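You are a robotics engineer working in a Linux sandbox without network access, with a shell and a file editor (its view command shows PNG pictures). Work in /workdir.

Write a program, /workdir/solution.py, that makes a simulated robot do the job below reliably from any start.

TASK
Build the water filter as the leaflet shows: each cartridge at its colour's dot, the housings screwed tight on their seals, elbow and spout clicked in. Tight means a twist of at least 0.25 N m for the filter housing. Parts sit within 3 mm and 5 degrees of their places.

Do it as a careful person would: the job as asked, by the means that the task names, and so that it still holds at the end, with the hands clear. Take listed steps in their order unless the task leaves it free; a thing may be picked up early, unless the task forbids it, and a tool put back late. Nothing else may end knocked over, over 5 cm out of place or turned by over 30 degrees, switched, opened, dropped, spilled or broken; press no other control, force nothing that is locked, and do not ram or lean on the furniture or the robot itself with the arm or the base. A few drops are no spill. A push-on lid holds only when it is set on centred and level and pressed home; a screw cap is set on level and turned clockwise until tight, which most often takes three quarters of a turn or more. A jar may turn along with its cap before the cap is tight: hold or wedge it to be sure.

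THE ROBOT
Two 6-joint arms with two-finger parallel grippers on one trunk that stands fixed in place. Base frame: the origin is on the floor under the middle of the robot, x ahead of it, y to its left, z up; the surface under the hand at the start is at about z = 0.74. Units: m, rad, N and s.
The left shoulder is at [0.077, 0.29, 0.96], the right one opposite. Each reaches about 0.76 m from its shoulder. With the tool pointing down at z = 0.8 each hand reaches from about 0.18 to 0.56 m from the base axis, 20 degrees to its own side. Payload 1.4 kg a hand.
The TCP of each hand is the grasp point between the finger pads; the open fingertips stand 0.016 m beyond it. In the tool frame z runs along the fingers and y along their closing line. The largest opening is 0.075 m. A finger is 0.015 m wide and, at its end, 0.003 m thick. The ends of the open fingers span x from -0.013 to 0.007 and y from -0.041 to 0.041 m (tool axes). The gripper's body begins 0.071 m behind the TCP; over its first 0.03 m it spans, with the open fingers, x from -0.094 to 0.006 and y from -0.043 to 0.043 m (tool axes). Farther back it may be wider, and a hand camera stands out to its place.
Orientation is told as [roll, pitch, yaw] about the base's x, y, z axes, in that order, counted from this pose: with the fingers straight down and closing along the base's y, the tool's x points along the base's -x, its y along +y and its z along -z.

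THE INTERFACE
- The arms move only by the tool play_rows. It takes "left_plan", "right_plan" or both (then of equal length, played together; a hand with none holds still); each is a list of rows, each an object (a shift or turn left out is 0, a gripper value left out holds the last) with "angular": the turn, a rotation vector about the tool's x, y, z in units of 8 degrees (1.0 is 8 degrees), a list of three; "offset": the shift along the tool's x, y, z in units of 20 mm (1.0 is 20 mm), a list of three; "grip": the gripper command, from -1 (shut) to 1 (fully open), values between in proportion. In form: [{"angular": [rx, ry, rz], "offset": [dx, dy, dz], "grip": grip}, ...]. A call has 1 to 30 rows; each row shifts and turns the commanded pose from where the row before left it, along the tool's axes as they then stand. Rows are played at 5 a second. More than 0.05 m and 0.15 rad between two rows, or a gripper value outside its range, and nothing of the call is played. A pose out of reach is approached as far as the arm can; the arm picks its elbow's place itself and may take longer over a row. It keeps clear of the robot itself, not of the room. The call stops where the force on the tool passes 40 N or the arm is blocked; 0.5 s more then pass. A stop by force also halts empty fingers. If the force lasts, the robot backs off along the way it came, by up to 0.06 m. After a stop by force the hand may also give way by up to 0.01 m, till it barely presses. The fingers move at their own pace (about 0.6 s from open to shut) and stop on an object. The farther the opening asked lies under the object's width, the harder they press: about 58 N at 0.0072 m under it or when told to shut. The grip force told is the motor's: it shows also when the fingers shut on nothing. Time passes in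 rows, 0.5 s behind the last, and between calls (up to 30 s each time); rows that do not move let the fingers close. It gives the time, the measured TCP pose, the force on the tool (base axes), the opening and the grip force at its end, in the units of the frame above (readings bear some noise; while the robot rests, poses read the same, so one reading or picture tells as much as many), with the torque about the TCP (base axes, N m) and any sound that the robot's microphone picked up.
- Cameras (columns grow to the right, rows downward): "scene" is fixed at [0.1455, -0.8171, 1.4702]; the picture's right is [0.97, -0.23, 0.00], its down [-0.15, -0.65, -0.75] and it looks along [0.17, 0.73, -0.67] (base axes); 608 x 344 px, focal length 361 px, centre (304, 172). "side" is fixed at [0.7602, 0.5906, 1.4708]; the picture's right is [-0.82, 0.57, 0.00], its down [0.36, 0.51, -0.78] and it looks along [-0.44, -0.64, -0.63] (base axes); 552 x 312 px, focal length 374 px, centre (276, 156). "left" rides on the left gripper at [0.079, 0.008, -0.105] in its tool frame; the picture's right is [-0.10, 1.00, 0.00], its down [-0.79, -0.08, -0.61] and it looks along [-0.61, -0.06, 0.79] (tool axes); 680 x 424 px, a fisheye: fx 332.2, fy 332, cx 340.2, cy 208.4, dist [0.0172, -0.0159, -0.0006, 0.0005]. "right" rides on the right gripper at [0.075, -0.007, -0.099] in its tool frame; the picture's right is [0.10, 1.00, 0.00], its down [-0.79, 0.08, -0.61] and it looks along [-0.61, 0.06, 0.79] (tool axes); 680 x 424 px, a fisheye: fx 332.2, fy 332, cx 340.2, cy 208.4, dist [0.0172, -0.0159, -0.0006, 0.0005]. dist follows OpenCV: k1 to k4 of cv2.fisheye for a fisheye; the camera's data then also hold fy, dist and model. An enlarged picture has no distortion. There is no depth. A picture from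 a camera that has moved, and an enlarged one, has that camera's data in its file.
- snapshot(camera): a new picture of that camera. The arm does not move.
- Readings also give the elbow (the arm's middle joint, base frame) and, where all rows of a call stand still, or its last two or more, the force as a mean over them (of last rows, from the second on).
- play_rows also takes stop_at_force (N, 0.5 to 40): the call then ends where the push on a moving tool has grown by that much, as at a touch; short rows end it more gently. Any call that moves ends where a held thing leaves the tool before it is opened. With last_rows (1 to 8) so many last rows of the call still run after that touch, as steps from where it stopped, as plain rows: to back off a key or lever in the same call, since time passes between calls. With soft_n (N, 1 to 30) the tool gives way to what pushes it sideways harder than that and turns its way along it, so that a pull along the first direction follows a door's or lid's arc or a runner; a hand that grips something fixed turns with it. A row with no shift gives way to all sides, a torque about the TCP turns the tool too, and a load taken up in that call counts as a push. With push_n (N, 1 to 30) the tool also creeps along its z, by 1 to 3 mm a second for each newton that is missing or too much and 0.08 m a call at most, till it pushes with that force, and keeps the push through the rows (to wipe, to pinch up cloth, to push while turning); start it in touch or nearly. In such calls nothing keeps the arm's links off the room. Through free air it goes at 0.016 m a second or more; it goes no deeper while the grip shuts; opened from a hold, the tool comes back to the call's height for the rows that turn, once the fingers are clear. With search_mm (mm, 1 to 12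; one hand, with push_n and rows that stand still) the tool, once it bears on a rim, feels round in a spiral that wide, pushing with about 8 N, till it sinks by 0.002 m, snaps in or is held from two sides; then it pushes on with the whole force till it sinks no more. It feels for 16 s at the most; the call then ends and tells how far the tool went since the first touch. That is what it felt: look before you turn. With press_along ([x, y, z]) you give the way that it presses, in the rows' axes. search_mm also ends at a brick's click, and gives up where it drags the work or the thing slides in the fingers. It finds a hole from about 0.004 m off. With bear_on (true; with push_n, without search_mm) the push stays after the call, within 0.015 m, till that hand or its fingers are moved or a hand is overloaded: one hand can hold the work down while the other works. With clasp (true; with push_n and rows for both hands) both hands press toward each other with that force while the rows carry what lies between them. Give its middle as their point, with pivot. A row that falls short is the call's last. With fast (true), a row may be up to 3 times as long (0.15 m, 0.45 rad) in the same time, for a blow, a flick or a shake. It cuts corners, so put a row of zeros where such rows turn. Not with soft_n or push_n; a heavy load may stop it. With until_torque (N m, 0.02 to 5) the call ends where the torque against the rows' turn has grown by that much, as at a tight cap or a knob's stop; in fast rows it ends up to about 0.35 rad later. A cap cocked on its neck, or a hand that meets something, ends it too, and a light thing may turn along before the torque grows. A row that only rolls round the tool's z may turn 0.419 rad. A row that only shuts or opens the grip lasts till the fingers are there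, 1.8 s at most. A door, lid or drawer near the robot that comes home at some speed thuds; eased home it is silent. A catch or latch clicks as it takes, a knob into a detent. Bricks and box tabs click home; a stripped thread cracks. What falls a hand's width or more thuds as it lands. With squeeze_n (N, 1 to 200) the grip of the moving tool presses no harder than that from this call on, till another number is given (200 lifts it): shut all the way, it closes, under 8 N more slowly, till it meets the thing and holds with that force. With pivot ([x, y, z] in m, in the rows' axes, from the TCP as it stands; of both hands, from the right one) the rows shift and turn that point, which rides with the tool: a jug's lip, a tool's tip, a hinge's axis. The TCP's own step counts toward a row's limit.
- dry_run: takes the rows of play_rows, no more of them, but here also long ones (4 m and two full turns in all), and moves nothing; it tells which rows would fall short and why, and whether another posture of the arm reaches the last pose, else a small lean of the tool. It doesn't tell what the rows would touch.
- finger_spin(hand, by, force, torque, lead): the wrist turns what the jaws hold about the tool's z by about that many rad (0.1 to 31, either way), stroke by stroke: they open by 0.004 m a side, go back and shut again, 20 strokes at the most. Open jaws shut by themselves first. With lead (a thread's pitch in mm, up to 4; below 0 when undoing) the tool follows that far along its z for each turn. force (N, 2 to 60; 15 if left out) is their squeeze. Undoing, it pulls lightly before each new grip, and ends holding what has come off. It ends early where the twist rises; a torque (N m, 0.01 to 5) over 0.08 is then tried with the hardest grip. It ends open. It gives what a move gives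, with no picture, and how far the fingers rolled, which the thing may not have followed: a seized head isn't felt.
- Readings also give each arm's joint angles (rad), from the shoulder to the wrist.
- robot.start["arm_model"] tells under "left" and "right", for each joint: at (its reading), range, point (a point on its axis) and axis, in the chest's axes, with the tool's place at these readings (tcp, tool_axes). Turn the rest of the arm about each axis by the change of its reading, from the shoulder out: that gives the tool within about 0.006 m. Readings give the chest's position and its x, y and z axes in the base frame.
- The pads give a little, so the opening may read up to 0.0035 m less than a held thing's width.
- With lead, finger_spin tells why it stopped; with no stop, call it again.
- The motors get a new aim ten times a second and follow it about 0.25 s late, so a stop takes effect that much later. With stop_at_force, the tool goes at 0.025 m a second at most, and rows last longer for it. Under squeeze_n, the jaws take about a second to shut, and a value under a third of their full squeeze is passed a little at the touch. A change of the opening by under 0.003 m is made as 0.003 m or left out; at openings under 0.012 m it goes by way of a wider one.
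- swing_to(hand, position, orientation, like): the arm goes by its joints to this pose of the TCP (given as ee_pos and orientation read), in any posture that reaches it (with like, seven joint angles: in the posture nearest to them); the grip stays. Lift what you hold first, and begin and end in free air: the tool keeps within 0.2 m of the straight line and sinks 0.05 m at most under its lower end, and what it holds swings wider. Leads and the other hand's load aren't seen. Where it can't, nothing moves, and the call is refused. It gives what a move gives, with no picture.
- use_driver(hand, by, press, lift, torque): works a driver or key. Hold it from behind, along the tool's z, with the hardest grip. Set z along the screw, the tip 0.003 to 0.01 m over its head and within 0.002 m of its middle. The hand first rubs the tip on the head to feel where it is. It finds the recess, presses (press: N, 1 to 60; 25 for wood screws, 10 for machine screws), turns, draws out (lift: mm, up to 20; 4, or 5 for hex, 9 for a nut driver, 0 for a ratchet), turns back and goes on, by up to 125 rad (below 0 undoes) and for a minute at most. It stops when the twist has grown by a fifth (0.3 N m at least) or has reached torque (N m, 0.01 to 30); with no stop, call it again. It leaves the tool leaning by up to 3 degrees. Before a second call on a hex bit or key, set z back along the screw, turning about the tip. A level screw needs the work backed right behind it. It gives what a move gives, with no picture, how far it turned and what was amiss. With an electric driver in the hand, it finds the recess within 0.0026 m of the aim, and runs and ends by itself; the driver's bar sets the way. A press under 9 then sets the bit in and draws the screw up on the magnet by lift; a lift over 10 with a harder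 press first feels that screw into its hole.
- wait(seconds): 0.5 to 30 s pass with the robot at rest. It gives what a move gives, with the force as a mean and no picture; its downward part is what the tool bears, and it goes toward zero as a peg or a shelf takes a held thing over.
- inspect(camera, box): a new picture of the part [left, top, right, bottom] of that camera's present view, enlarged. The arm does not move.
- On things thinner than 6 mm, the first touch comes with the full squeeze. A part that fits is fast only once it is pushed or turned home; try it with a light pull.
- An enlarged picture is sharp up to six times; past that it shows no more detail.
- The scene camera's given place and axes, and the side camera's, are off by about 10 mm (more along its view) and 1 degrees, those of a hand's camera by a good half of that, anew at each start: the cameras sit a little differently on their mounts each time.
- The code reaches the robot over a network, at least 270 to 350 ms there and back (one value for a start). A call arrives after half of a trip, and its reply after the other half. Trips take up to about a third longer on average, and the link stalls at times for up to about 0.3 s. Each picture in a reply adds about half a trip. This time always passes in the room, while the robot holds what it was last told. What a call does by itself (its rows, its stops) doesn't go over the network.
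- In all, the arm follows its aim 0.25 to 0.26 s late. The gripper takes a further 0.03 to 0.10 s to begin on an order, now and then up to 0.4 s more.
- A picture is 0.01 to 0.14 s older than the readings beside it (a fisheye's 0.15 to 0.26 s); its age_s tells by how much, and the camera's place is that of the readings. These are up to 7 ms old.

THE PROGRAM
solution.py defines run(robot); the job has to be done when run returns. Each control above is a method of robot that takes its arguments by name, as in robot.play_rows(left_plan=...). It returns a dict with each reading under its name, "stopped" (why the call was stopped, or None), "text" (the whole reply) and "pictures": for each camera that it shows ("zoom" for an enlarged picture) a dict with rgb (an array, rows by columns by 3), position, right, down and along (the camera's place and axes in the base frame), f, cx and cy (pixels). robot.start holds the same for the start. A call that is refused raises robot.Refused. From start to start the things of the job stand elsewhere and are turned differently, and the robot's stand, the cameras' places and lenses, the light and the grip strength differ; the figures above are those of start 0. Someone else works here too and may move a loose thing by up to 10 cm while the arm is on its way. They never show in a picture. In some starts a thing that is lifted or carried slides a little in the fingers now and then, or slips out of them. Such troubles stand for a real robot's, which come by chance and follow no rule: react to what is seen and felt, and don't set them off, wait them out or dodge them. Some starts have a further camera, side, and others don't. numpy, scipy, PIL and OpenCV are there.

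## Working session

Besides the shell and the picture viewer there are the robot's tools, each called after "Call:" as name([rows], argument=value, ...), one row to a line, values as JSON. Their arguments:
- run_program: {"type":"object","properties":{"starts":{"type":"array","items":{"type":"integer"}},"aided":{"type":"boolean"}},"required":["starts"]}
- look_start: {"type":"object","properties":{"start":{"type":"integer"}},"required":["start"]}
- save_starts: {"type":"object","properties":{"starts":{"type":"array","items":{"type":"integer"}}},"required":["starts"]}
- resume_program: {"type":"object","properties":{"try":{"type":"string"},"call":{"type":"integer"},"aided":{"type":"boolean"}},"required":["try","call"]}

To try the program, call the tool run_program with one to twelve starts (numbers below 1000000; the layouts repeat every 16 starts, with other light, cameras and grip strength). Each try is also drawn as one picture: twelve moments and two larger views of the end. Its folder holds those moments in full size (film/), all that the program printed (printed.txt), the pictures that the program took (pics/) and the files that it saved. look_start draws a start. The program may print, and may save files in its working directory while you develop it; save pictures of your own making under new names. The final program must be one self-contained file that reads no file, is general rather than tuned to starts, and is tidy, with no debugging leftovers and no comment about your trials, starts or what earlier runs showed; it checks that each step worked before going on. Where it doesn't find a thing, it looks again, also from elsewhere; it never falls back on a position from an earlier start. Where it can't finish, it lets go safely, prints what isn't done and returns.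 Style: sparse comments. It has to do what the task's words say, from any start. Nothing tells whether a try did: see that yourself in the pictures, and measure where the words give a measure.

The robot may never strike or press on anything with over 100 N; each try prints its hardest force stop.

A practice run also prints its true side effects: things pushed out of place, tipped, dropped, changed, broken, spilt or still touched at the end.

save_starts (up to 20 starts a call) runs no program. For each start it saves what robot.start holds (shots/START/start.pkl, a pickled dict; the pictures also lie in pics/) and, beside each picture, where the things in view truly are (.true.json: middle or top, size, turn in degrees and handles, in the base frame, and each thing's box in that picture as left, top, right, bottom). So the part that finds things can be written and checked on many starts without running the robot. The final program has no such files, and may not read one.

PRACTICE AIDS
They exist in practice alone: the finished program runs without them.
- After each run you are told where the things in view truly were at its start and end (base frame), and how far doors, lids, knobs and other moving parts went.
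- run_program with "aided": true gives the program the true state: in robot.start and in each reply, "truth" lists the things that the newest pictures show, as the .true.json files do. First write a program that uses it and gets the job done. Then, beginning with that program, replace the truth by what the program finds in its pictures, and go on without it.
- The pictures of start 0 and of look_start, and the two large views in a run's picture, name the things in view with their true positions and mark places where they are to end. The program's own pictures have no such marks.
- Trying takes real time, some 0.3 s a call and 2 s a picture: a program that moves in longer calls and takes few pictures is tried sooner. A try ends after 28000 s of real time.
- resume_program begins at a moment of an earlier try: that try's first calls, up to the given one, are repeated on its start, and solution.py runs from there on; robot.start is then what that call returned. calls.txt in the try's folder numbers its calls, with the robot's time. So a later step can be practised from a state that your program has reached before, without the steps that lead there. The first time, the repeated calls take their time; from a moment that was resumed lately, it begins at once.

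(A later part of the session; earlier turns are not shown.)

```bash
cd /workdir && ls -la . src tmp runs && cat mk.sh && wc -l src/*.py
```

```text
.:
total 100
drwxr-xr-x  8 agent agent  4096 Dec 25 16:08 .
drwxr-xr-x 22 root  root   4096 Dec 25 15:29 ..
-rw-r--r--  1 agent agent  1331 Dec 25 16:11 exp1.py
-rw-r--r--  1 agent agent    51 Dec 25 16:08 mk.sh
drwxr-xr-x  2 agent agent  4096 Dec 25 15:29 pics
drwxr-xr-x 29 agent agent  4096 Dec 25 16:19 runs
drwxr-xr-x 18 agent agent  4096 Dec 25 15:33 shots
-rw-r--r--  1 agent agent 53716 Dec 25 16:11 solution.py
drwxr-xr-x  2 agent agent  4096 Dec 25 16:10 src
drwxr-xr-x  3 agent agent  4096 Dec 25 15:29 start0
drwxr-xr-x  2 agent agent  4096 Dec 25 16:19 tmp

runs:
total 116
drwxr-xr-x 29 agent agent 4096 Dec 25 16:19 .
drwxr-xr-x  8 agent agent 4096 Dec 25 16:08 ..
drwxr-xr-x  4 agent agent 4096 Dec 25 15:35 002_start1
drwxr-xr-x  4 agent agent 4096 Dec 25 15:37 003_start1
drwxr-xr-x  4 agent agent 4096 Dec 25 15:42 004_start1
drwxr-xr-x  4 agent agent 4096 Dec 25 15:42 004_start13
drwxr-xr-x  4 agent agent 4096 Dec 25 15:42 004_start2
drwxr-xr-x  4 agent agent 4096 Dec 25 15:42 004_start7
drwxr-xr-x  4 agent agent 4096 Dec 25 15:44 005_start7
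drwxr-xr-x  4 agent agent 4096 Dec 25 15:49 006_start4
drwxr-xr-x  4 agent agent 4096 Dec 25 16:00 007_start1
drwxr-xr-x  4 agent agent 4096 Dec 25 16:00 007_start4
drwxr-xr-x  4 agent agent 4096 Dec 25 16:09 008_start7
drwxr-xr-x  4 agent agent 4096 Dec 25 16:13 009_start16
drwxr-xr-x  4 agent agent 4096 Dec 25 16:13 009_start17
drwxr-xr-x  4 agent agent 4096 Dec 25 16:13 009_start18
drwxr-xr-x  4 agent agent 4096 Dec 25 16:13 009_start19
drwxr-xr-x  4 agent agent 4096 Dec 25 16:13 009_start20
drwxr-xr-x  4 agent agent 4096 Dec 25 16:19 009_start21
drwxr-xr-x  4 agent agent 4096 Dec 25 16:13 009_start22
drwxr-xr-x  4 agent agent 4096 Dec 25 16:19 009_start23
drwxr-xr-x  4 agent agent 4096 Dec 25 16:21 010_start24
drwxr-xr-x  4 agent agent 4096 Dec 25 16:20 010_start25
drwxr-xr-x  4 agent agent 4096 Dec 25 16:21 010_start26
drwxr-xr-x  4 agent agent 4096 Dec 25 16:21 010_start27
drwxr-xr-x  4 agent agent 4096 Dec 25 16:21 010_start28
drwxr-xr-x  4 agent agent 4096 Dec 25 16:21 010_start29
drwxr-xr-x  4 agent agent 4096 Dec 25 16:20 010_start30
drwxr-xr-x  4 agent agent 4096 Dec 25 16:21 010_start31

src:
total 84
drwxr-xr-x 2 agent agent  4096 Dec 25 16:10 .
drwxr-xr-x 8 agent agent  4096 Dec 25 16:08 ..
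-rw-r--r-- 1 agent agent  5727 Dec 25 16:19 a_core.py
-rw-r--r-- 1 agent agent  3191 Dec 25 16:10 b_cam.py
-rw-r--r-- 1 agent agent  8920 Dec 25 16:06 c_edge.py
-rw-r--r-- 1 agent agent  4004 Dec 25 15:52 d_shapes.py
-rw-r--r-- 1 agent agent  2905 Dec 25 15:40 dev0.py
-rw-r--r-- 1 agent agent   264 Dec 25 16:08 dev1.py
-rw-r--r-- 1 agent agent 10646 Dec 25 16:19 e_arm.py
-rw-r--r-- 1 agent agent  5300 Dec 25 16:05 f_rig.py
-rw-r--r-- 1 agent agent  3794 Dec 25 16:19 g_cal.py
-rw-r--r-- 1 agent agent  4152 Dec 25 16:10 g_map.py
-rw-r--r-- 1 agent agent  6988 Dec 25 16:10 h_job.py

tmp:
total 351064
drwxr-xr-x 2 agent agent      4096 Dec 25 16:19 .
drwxr-xr-x 8 agent agent      4096 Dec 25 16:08 ..
-rw-r--r-- 1 agent agent       804 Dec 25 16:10 b1.py
-rw-r--r-- 1 agent agent      2212 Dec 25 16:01 c1.py
-rw-r--r-- 1 agent agent       858 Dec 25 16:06 c2.py
-rw-r--r-- 1 agent agent      1307 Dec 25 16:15 c3.py
-rw-r--r-- 1 agent agent      2093 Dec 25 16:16 c4.py
-rw-r--r-- 1 agent agent      3013 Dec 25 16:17 c5.py
-rw-r--r-- 1 agent agent      3182 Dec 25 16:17 c6.py
-rw-r--r-- 1 agent agent    259573 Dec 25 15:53 cal.pkl
-rw-r--r-- 1 agent agent      1449 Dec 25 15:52 e1.py
-rw-r--r-- 1 agent agent       742 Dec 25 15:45 g1.py
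-rw-r--r-- 1 agent agent      1971 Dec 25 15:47 g2.py
-rw-r--r-- 1 agent agent      1153 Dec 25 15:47 g3.py
-rw-r--r-- 1 agent agent       254 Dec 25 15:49 g4.py
-rw-r--r-- 1 agent agent      2179 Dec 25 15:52 g5.py
-rw-r--r-- 1 agent agent      1407 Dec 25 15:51 g6.py
-rw-r--r-- 1 agent agent      1338 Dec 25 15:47 geo.py
-rw-r--r-- 1 agent agent      3081 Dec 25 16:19 lib.py
-rw-r--r-- 1 agent agent   2247664 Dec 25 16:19 m.png
-rw-r--r-- 1 agent agent   2772176 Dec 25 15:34 m0.png
-rw-r--r-- 1 agent agent   2796244 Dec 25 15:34 m1.png
-rw-r--r-- 1 agent agent       609 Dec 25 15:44 mont.py
-rw-r--r-- 1 agent agent       929 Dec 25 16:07 o1.py
-rw-r--r-- 1 agent agent      1084 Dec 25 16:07 s1.py
-rw-r--r-- 1 agent agent  23127543 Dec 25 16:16 sight.pkl
-rw-r--r-- 1 agent agent       807 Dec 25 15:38 t1.py
-rw-r--r-- 1 agent agent       912 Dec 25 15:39 t2.py
-rw-r--r-- 1 agent agent      1343 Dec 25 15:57 t3.py
-rw-r--r-- 1 agent agent      1204 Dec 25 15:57 t4.py
-rw-r--r-- 1 agent agent 328163624 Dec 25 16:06 w7.pkl
-rw-r--r-- 1 agent agent       324 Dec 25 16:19 z1.py
cd /workdir; cat src/[a-z]_*.py "$@" > solution.py
  169 src/a_core.py
   72 src/b_cam.py
  203 src/c_edge.py
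   87 src/d_shapes.py
   58 src/dev0.py
    6 src/dev1.py
  239 src/e_arm.py
  116 src/f_rig.py
   85 src/g_cal.py
   95 src/g_map.py
  145 src/h_job.py
 1275 total
```

```bash
cd /workdir && cat src/a_core.py src/b_cam.py src/c_edge.py
```

```text
import numpy as np
import cv2
from scipy.spatial.transform import Rotation

TABLE = 0.74
EX, EY, EZ = np.eye(3)
DOWN = np.diag([-1.0, 1.0, -1.0])
HANDS = ('left', 'right')


# ---------------------------------------------------------------- geometry

def unit(v):
    v = np.asarray(v, float)
    return v / (np.linalg.norm(v, axis=-1, keepdims=True) + 1e-12)


def norm(v):
    return float(np.linalg.norm(v))


def dot(a, b):
    return (a * b).sum(-1)


def rot(v):
    v = np.asarray(v, float)
    if v.ndim == 1:
        return cv2.Rodrigues(v.reshape(3, 1))[0]
    return Rotation.from_rotvec(v.reshape(-1, 3)).as_matrix().reshape(v.shape + (3,))


def rotvec(R):
    return Rotation.from_matrix(R[..., :3, :3]).as_rotvec()


def pose(R=None, p=(0, 0, 0)):
    R, p = np.eye(3) if R is None else np.asarray(R, float), np.asarray(p, float)
    T = np.zeros(np.broadcast_shapes(R.shape[:-2], p.shape[:-1]) + (4, 4))
    T[..., :3, :3], T[..., :3, 3], T[..., 3, 3] = R, p, 1
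    return T


def shift(p):
    return pose(None, p)


def spin(angle, axis=EZ):
    return pose(rot(np.asarray(angle, float)[..., None] * axis))


def inv(T):
    R = np.swapaxes(T[..., :3, :3], -1, -2)
    return pose(R, -(R @ T[..., :3, 3:])[..., 0])


def apply(T, p):
    """Points under a pose; several poses put their index first."""
    p = np.asarray(p, float)
    turned = p @ np.swapaxes(T[..., :3, :3], -1, -2)
    return turned + (T[..., :3, 3] if p.ndim == 1 else T[..., None, :3, 3])


def wrap(a):
    return (a + np.pi) % (2 * np.pi) - np.pi


def nudge(x):
    """A pose from a shift and a rotation vector."""
    return pose(rot(x[3:6]), x[:3])


def frame(z, x, p=(0, 0, 0)):
    """The pose with this z axis whose x axis lies nearest to x."""
    z = unit(z)
    y = unit(np.cross(z, x))
    x = np.cross(y, z)
    return pose(np.stack(np.broadcast_arrays(x, y, z), -1), p)


def tool_down(p, yaw=0.0, pitch=0.0):
    """Fingers down; a positive pitch swings them forward, away from the camera."""
    return shift(p) @ spin(yaw) @ spin(pitch, -EY) @ pose(DOWN)


def blend(A, B, t):
    t = np.asarray(t, float)[..., None]
    R = A[:3, :3] @ rot(t * rotvec(A[:3, :3].T @ B[:3, :3]))
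    return pose(R, A[:3, 3] + t * (B[:3, 3] - A[:3, 3]))


def gap(A, B):
    """Distance and angle between two poses."""
    return norm(A[:3, 3] - B[:3, 3]), norm(rotvec(A[:3, :3].T @ B[:3, :3]))


def angle_about(axis, a, b):
    return np.arctan2(dot(axis, np.cross(a, b)), dot(a, b) - dot(axis, a) * dot(axis, b))


def turned(v, axis, angle):
    c, s = np.cos(angle)[..., None], np.sin(angle)[..., None]
    return v * c + np.cross(axis, v) * s + axis * dot(axis, v)[..., None] * (1 - c)


def grid(*values):
    return [g.ravel() for g in np.meshgrid(*values, indexing='ij')]


class Chain:
    """Kinematics of one arm: a yaw, three parallel pitches and a two-axis wrist."""
    USED = [0, 1, 3, 4, 5, 6]

    def __init__(self, model, chest):
        pick = lambda key: np.array(model[key], float)[self.USED]
        self.q0, self.limits = pick('at'), pick('range')
        self.point = apply(chest, pick('point'))
        self.axis = unit(pick('axis') @ chest[:3, :3].T)
        R = Rotation.from_matrix(np.array(model['tool_axes']).T).as_matrix()
        self.home = chest @ pose(R, model['tcp'])
        self.wrist = self.point[5] + self.axis[5] * (self.axis[5] @ (self.point[4] - self.point[5]))

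    def frames(self, q):
        out, T = [], np.eye(4)
        for i in range(6):
            R = rot((q[..., i, None] - self.q0[i]) * self.axis[i])
            T = T @ pose(R, self.point[i] - R @ self.point[i])
            out.append(T)
        return out

    def fk(self, q):
        return self.frames(np.asarray(q, float))[-1] @ self.home

    def axes(self, q):
        """A point on each joint's axis, and the axis."""
        F = np.stack(self.frames(q), -3)
        turn = lambda v: (F[..., :3, :3] @ v[:, :, None])[..., 0]
        return turn(self.point) + F[..., :3, 3], turn(self.axis)

    def jacobian(self, q, at):
        points, axes = self.axes(q)
        return np.hstack([np.cross(axes, at - points), axes]).T

    def ik(self, T):
        """Elbow-up joint angles; not a number where the pose is too far away."""
        ax, pt, n = self.axis, self.point, self.axis[1]
        G = T @ inv(self.home)
        wrist = apply(G, self.wrist) - pt[0]
        yaw = angle_about(ax[0], self.wrist - pt[0], wrist)
        wrist, z, x = (turned(v, ax[0], -yaw) for v in (wrist, G[..., :3, :3] @ ax[5], G[..., :3, :3] @ ax[4]))
        sense = np.sign(np.cross(ax[4], ax[5]) @ n)
        side = sense * (np.arcsin(np.clip(z @ n, -1, 1)) - np.arcsin(ax[5] @ n))
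        total = angle_about(n, turned(ax[5], ax[4], side), z)
        roll = angle_about(ax[5], ax[4], turned(turned(x, n, -total), ax[4], -side))
        flat = lambda v: v - n * dot(n, v)[..., None]
        goal = flat(wrist + pt[0] + turned(pt[3] - self.wrist, n, total) - pt[1])
        upper, fore = flat(pt[2] - pt[1]), flat(pt[3] - pt[2])
        c = (dot(goal, goal) - upper @ upper - fore @ fore) / (2 * norm(upper) * norm(fore))
        bend = angle_about(n, upper, fore)
        elbow = np.sign(bend) * np.arccos(np.where(np.abs(c) > 1, np.nan, c)) - bend
        lift = angle_about(n, upper + turned(fore, n, elbow), goal)
        d = np.stack([yaw, lift, elbow, total - lift - elbow, side, roll], -1)
        mid = self.limits.mean(1)
        return mid + wrap(self.q0 + d - mid)

    def margin(self, q):
        """Least distance of a joint from its end (rad); negative where out of reach."""
        room = np.minimum(q - self.limits[:, 0], self.limits[:, 1] - q) - [0, 0, 0.3, 0, 0.15, 0]
        return np.nan_to_num(room.min(-1), nan=-1.0)


# ---------------------------------------------------------------- pictures

class View:
    """A picture with its lens; T is the camera's pose as read."""

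    def __init__(self, pic):
        self.rgb = np.asarray(pic['rgb'])
        self.h, self.w = self.rgb.shape[:2]
        self.f = np.array([pic['f'], pic.get('fy', pic['f'])], float)
        self.c = np.array([pic['cx'], pic['cy']], float) - 0.5
        self.k = np.array(pic['dist'], float) if pic.get('model') == 'fisheye' else None
        R = np.array([pic['right'], pic['down'], pic['along']], float).T
        self.T = pose(Rotation.from_matrix(R).as_matrix(), pic['position'])
        self.zoom = max(1.0, self.f[0] / 332) if self.k is None else 1.0
        self.soft = cv2.GaussianBlur(self.rgb.astype(np.float32), (0, 0), 0.7)
        self.blocked = np.full((self.h, self.w), 9.0, np.float32)
        self.cache = {}

    def slopes(self, blur):
        if blur not in self.cache:
            img = cv2.GaussianBlur(self.soft, (0, 0), blur)
            gx, gy = (cv2.Sobel(img, cv2.CV_32F, a, 1 - a, scale=blur / 4) for a in (1, 0))
            self.cache[blur] = gx, gy, img.mean(2)
        return self.cache[blur]

    def detail(self):
        """How busy the picture is round each pixel."""
        if 'detail' not in self.cache:
            light = np.log(self.soft.mean(2) + 25)
            fine = np.abs(light - cv2.GaussianBlur(light, (0, 0), 2.5))
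            self.cache['detail'] = cv2.GaussianBlur(fine, (0, 0), 1.5)
        return self.cache['detail']

    def clear(self, uv, depth):
        """Whether points lie in the picture and nothing known stands before them."""
        u, v = np.round(uv[..., 0]).astype(int), np.round(uv[..., 1]).astype(int)
        ok = (u > 2) & (v > 2) & (u < self.w - 3) & (v < self.h - 3)
        if self.k is not None:
            ok &= np.linalg.norm(uv - self.c, axis=-1) < 1.06 * self.f[0]
        return ok & (depth < self.blocked[np.clip(v, 0, self.h - 1), np.clip(u, 0, self.w - 1)])

    def bend(self, th):
        t = th * th
        return th * (1 + t * (self.k[0] + t * (self.k[1] + t * (self.k[2] + t * self.k[3]))))

    def pixel(self, p):
        """Pixels of points in the camera's frame."""
        if self.k is None:
            return self.c + self.f * p[..., :2] / np.maximum(p[..., 2:], 1e-4)
        r = np.hypot(p[..., 0], p[..., 1]) + 1e-12
        th = np.arctan2(r, p[..., 2])
        d = np.where(th < 1.4, self.bend(np.minimum(th, 1.4)), 3.0)
        return self.c + self.f * p[..., :2] * (d / r)[..., None]

    def ray(self, uv):
        m = (np.asarray(uv, float) - self.c) / self.f
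        if self.k is None:
            return unit(np.concatenate([m, np.ones_like(m[..., :1])], -1))
        d = np.linalg.norm(m, axis=-1, keepdims=True) + 1e-12
        th = d.copy()
        for _ in range(6):
            th = th + (d - self.bend(th))
        return np.concatenate([m / d * np.sin(th), np.cos(th)], -1)

    def project(self, p):
        return self.pixel(apply(inv(self.T), p))

    def on_plane(self, uv, z):
        d = self.ray(uv) @ self.T[:3, :3].T
        return self.T[:3, 3] + d * (z - self.T[2, 3]) / np.minimum(d[..., 2:], -1e-3)


# ---------------------------------------------------------------- outlines

ANY = np.zeros(3)
LIGHT = np.ones(3) / 3
DARK = -LIGHT
RED = np.array([1.0, -0.75, -0.25])
GREEN = np.array([-0.6, 1.0, -0.4])
BLUE = np.array([-0.7, -0.3, 1.0])


class Outline:
    """Edge points of a shape: place, tangent, outward way, and the tint of the inner side."""

    def __init__(self, eye):
        self.eye, self.parts, self.solids = np.asarray(eye, float), [], []

    def add(self, p, tangent, out, tint, keep=True):
        p = np.atleast_2d(p)
        cols = [np.broadcast_to(a, p.shape) for a in (p, tangent, out, tint)]
        keep = np.broadcast_to(keep, len(p))[:, None]
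        group = np.full((len(p), 1), len(self.parts))
        self.parts.append(np.hstack(cols + [keep, group]))

    def circle(self, c, r, tint, n=24, axis=EZ, side=None):
        """side: 'near' or 'far' keeps the half that does or doesn't face the eye."""
        u = unit(np.cross(axis, EY if abs(axis[1]) < 0.9 else EX))
        a = (np.arange(n)[:, None] + 0.5) * 2 * np.pi / n
        out = np.cos(a) * u + np.sin(a) * np.cross(axis, u)
        p = np.asarray(c) + r * out
        facing = np.sum(unit(self.eye - p) * out, 1)
        keep = {None: True, 'near': facing > 0.03, 'far': facing < -0.03}[side]
        tangent = np.cross(axis, out)
        self.add(p, tangent, out, tint, keep)
        return p, out, facing

    def flanks(self, a, b, r, tint, n=6):
        a, b = np.asarray(a, float), np.asarray(b, float)
        axis = unit(b - a)
        e = self.eye - a
        e = e - axis * (axis @ e)
        c = min(r / (norm(e) + 1e-9), 1.0)
        t = (np.arange(n)[:, None] + 0.5) / n
        for s in (1, -1):
            out = c * unit(e) + s * np.sqrt(1 - c * c) * np.cross(axis, unit(e))
            self.add(a + t * (b - a) + r * out, axis, out, tint, c < 1)

    def rim(self, c, r, axis, tint, n=24, inner=None):
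        """The end of a cylinder, axis outward: its outline, and with inner the edge before its face."""
        axis = np.asarray(axis, float)
        seen = (self.eye - c) @ axis > 0
        p, out, facing = self.circle(c, r, tint, n, axis, 'far' if seen else 'near')
        if not seen:
            self.parts[-1][:, 6:9] = unit(out + axis)
        if inner is not None:
            self.add(p, np.cross(axis, out), out, inner, seen & (facing > 0.1))

    def solid(self, a, b, r):
        self.solids.append((np.asarray(a, float), np.asarray(b, float), r))

    def table(self):
        rows = np.vstack(self.parts)
        for a, b, r in self.solids:
            rows[hidden(rows[:, :3], self.eye, a, b, r), 12] = 0
        return rows


def hidden(p, eye, a, b, r):
    """Whether the cylinder from a to b lies between the points and the eye."""
    length = norm(b - a)
    axis = (b - a) / length
    o, d = p - a, eye - p
    oz, dz = o @ axis, d @ axis
    o, d = o - oz[:, None] * axis, d - dz[:, None] * axis
    A, B, C = (d * d).sum(1) + 1e-12, (o * d).sum(1), (o * o).sum(1) - r * r
    root = np.sqrt(np.maximum(B * B - A * C, 0))
    dz = np.where(abs(dz) < 1e-9, 1e-9, dz)
    z0, z1 = -oz / dz, (length - oz) / dz
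    lo = np.maximum(np.maximum((-B - root) / A, np.minimum(z0, z1)), 0)
    hi = np.minimum(np.minimum((-B + root) / A, np.maximum(z0, z1)), 1)
    return hi - lo > 0.004


def sample(img, uv):
    uv = np.asarray(uv, np.float32)
    flat = uv.reshape(-1, 2)
    pad = -len(flat) % 1024
    grid = np.vstack([flat, np.zeros((pad, 2), np.float32)]).reshape(-1, 1024, 2)
    got = cv2.remap(img, grid[..., 0], grid[..., 1], cv2.INTER_LINEAR, borderMode=cv2.BORDER_REPLICATE)
    return got.reshape(-1, *img.shape[2:])[:len(flat)].reshape(uv.shape[:-1] + img.shape[2:])


def place_outline(view, X, rows):
    """Pixels and outward normals of an outline whose shape stands at X in the camera's frame."""
    p = apply(X, rows[:, :3])
    uv = view.pixel(p)
    t = unit(view.pixel(p + 1e-4 * rows[:, 3:6] @ X[:3, :3].T) - uv)
    n = np.stack([t[:, 1], -t[:, 0]], 1)
    out = view.pixel(p + 1e-4 * rows[:, 6:9] @ X[:3, :3].T) - uv
    n *= np.where((n * out).sum(1) < 0, -1, 1)[:, None]
    ok = (rows[:, 12] > 0) & (p[:, 2] > 0.02) & view.clear(uv, np.linalg.norm(p, axis=1))
    return uv, n, ok


def contrast(step, level, tint):
    """Strength of a colour step (inner minus outer), in the sense that the tint asks for."""
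    plain = np.abs(tint).sum(-1) == 0
    return np.where(plain, np.sqrt((step * step).mean(-1)), (step * tint).sum(-1)) / (level + 25)


def find_edges(view, uv, n, tint, reach):
    """Shift along the normal of the best edge for each point, and its strength."""
    s = np.arange(-reach - 1.5, reach + 1.51, 0.5)
    t = np.stack([-n[:, 1], n[:, 0]], 1)
    line = uv[:, None] + s[None, :, None] * n[:, None]
    prof = sum(sample(view.soft, line + k * t[:, None]) for k in (-1.5, 0, 1.5)) / 3
    step = prof[:, :-4] - prof[:, 4:]
    s = s[2:-2]
    level = (prof[:, :-4] + prof[:, 4:]).mean(-1) / 2
    g = contrast(step, level, tint[:, None])
    raw = g * (level + 25)
    peak = (raw[:, 1:-1] >= raw[:, :-2]) & (raw[:, 1:-1] >= raw[:, 2:])
    score = np.where(peak, np.minimum(g[:, 1:-1], 0.2) * np.exp(-0.7 * (s[1:-1] / reach) ** 2), 0)
    i = score.argmax(1) + 1
    k = np.arange(len(uv))
    a, b, c = raw[k, i - 1], raw[k, i], raw[k, i + 1]
    fine = np.clip(0.5 * (a - c) / np.minimum(a - 2 * b + c, -1e-6), -0.5, 0.5)
    return s[i] + 0.5 * fine, np.where(score[k, i - 1] > 0, g[k, i], 0)


def edge_scores(view, uv, n, tint, blur):
    """How well each outline point lies on an edge, from 0 to 1."""
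    gx, gy, level = view.slopes(blur)
    step = -(sample(gx, uv) * n[..., :1] + sample(gy, uv) * n[..., 1:])
    return np.clip(contrast(step, sample(level, uv), tint), -0.05, 0.15) / 0.15


class Fit:
    """Parameters x that lay outlines on pictures.

    terms: (view, outline for an eye, the shape's pose in the camera's frame for x);
    spread: the prior deviation of each parameter from zero.
    """

    def __init__(self, terms, spread, x=None):
        self.terms, self.spread = terms, np.asarray(spread, float)
        self.x = np.zeros(len(self.spread)) if x is None else np.array(x, float)
        self.info = np.zeros((len(self.x),) * 2)
        self.share, self.count = 0.0, 0

    def outlines(self):
        for view, shape, place in self.terms:
            X = place(self.x)
            rows = shape(inv(X)[:3, 3])
            uv, n, ok = place_outline(view, X, rows)
            yield view, place, rows[ok], uv[ok], n[ok]

    def solve(self, marks, scale):
        def misses(x):
            return np.concatenate([((v.pixel(apply(place(x), p)) - uv) * n).sum(1)
                                   for v, place, p, uv, n, _ in marks])
        weight = np.concatenate([m[-1] for m in marks])
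        r = misses(self.x)
        h = np.minimum(self.spread, 0.01) * 0.01
        J = np.stack([(misses(self.x + d) - r) / d.sum() for d in np.diag(h)], 1)
        dx = np.zeros_like(self.x)
        for s in scale * np.array([2.0, 1.5, 1.0, 1.0, 1.0, 1.0]):
            w = weight / (1 + ((r + J @ dx) / s) ** 2) ** 2 / 1.5 ** 2
            self.info = J.T @ (J * w[:, None])
            dx = -np.linalg.solve(self.info + np.diag(self.spread ** -2), J.T @ (w * r) + self.x / self.spread ** 2)
        self.x = self.x + dx
        return r + J @ dx, weight

    def coarse(self, reach, blur=2.0, together=False):
        """Shifts the outline over each picture to where it lies on the most edges."""
        s = np.arange(-reach, reach + 1e-6, blur)
        shifts = np.stack(grid(s, s), 1)
        seen = [item for item in self.outlines() if len(item[2]) >= 8]
        scores = [edge_scores(view, uv + view.zoom * shifts[:, None], n, rows[:, 9:12], blur * view.zoom).mean(1)
                  * (1 - 0.2 * dot(shifts, shifts) / reach ** 2) for view, _, rows, uv, n in seen]
        if together:
            scores = [np.mean(scores, 0)] * len(seen)
        if seen:
            self.solve([(view, place, rows[:, :3], uv + view.zoom * shifts[score.argmax()], n, np.ones(len(rows)))
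                        for (view, place, rows, uv, n), score in zip(seen, scores)], 3.0)
        return self

    def refine(self, reaches=(6, 4, 3, 2, 2)):
        for reach in reaches:
            marks = []
            for view, place, rows, uv, n in self.outlines():
                if len(rows) < 4:
                    continue
                d, g = find_edges(view, uv, n, rows[:, 9:12], reach * view.zoom ** 0.5)
                marks.append((view, place, rows[:, :3], uv + d[:, None] * n, n, np.clip(g / 0.06 - 0.3, 0, 1)))
            if not marks:
                self.share, self.count = 0.0, 0
                return self
            r, weight = self.solve(marks, max(0.3 * reach, 0.7))
        self.count = len(r)
        self.share = float(np.mean(np.minimum(2 * weight, 1) * (np.abs(r) < 1.2)))
        return self
```

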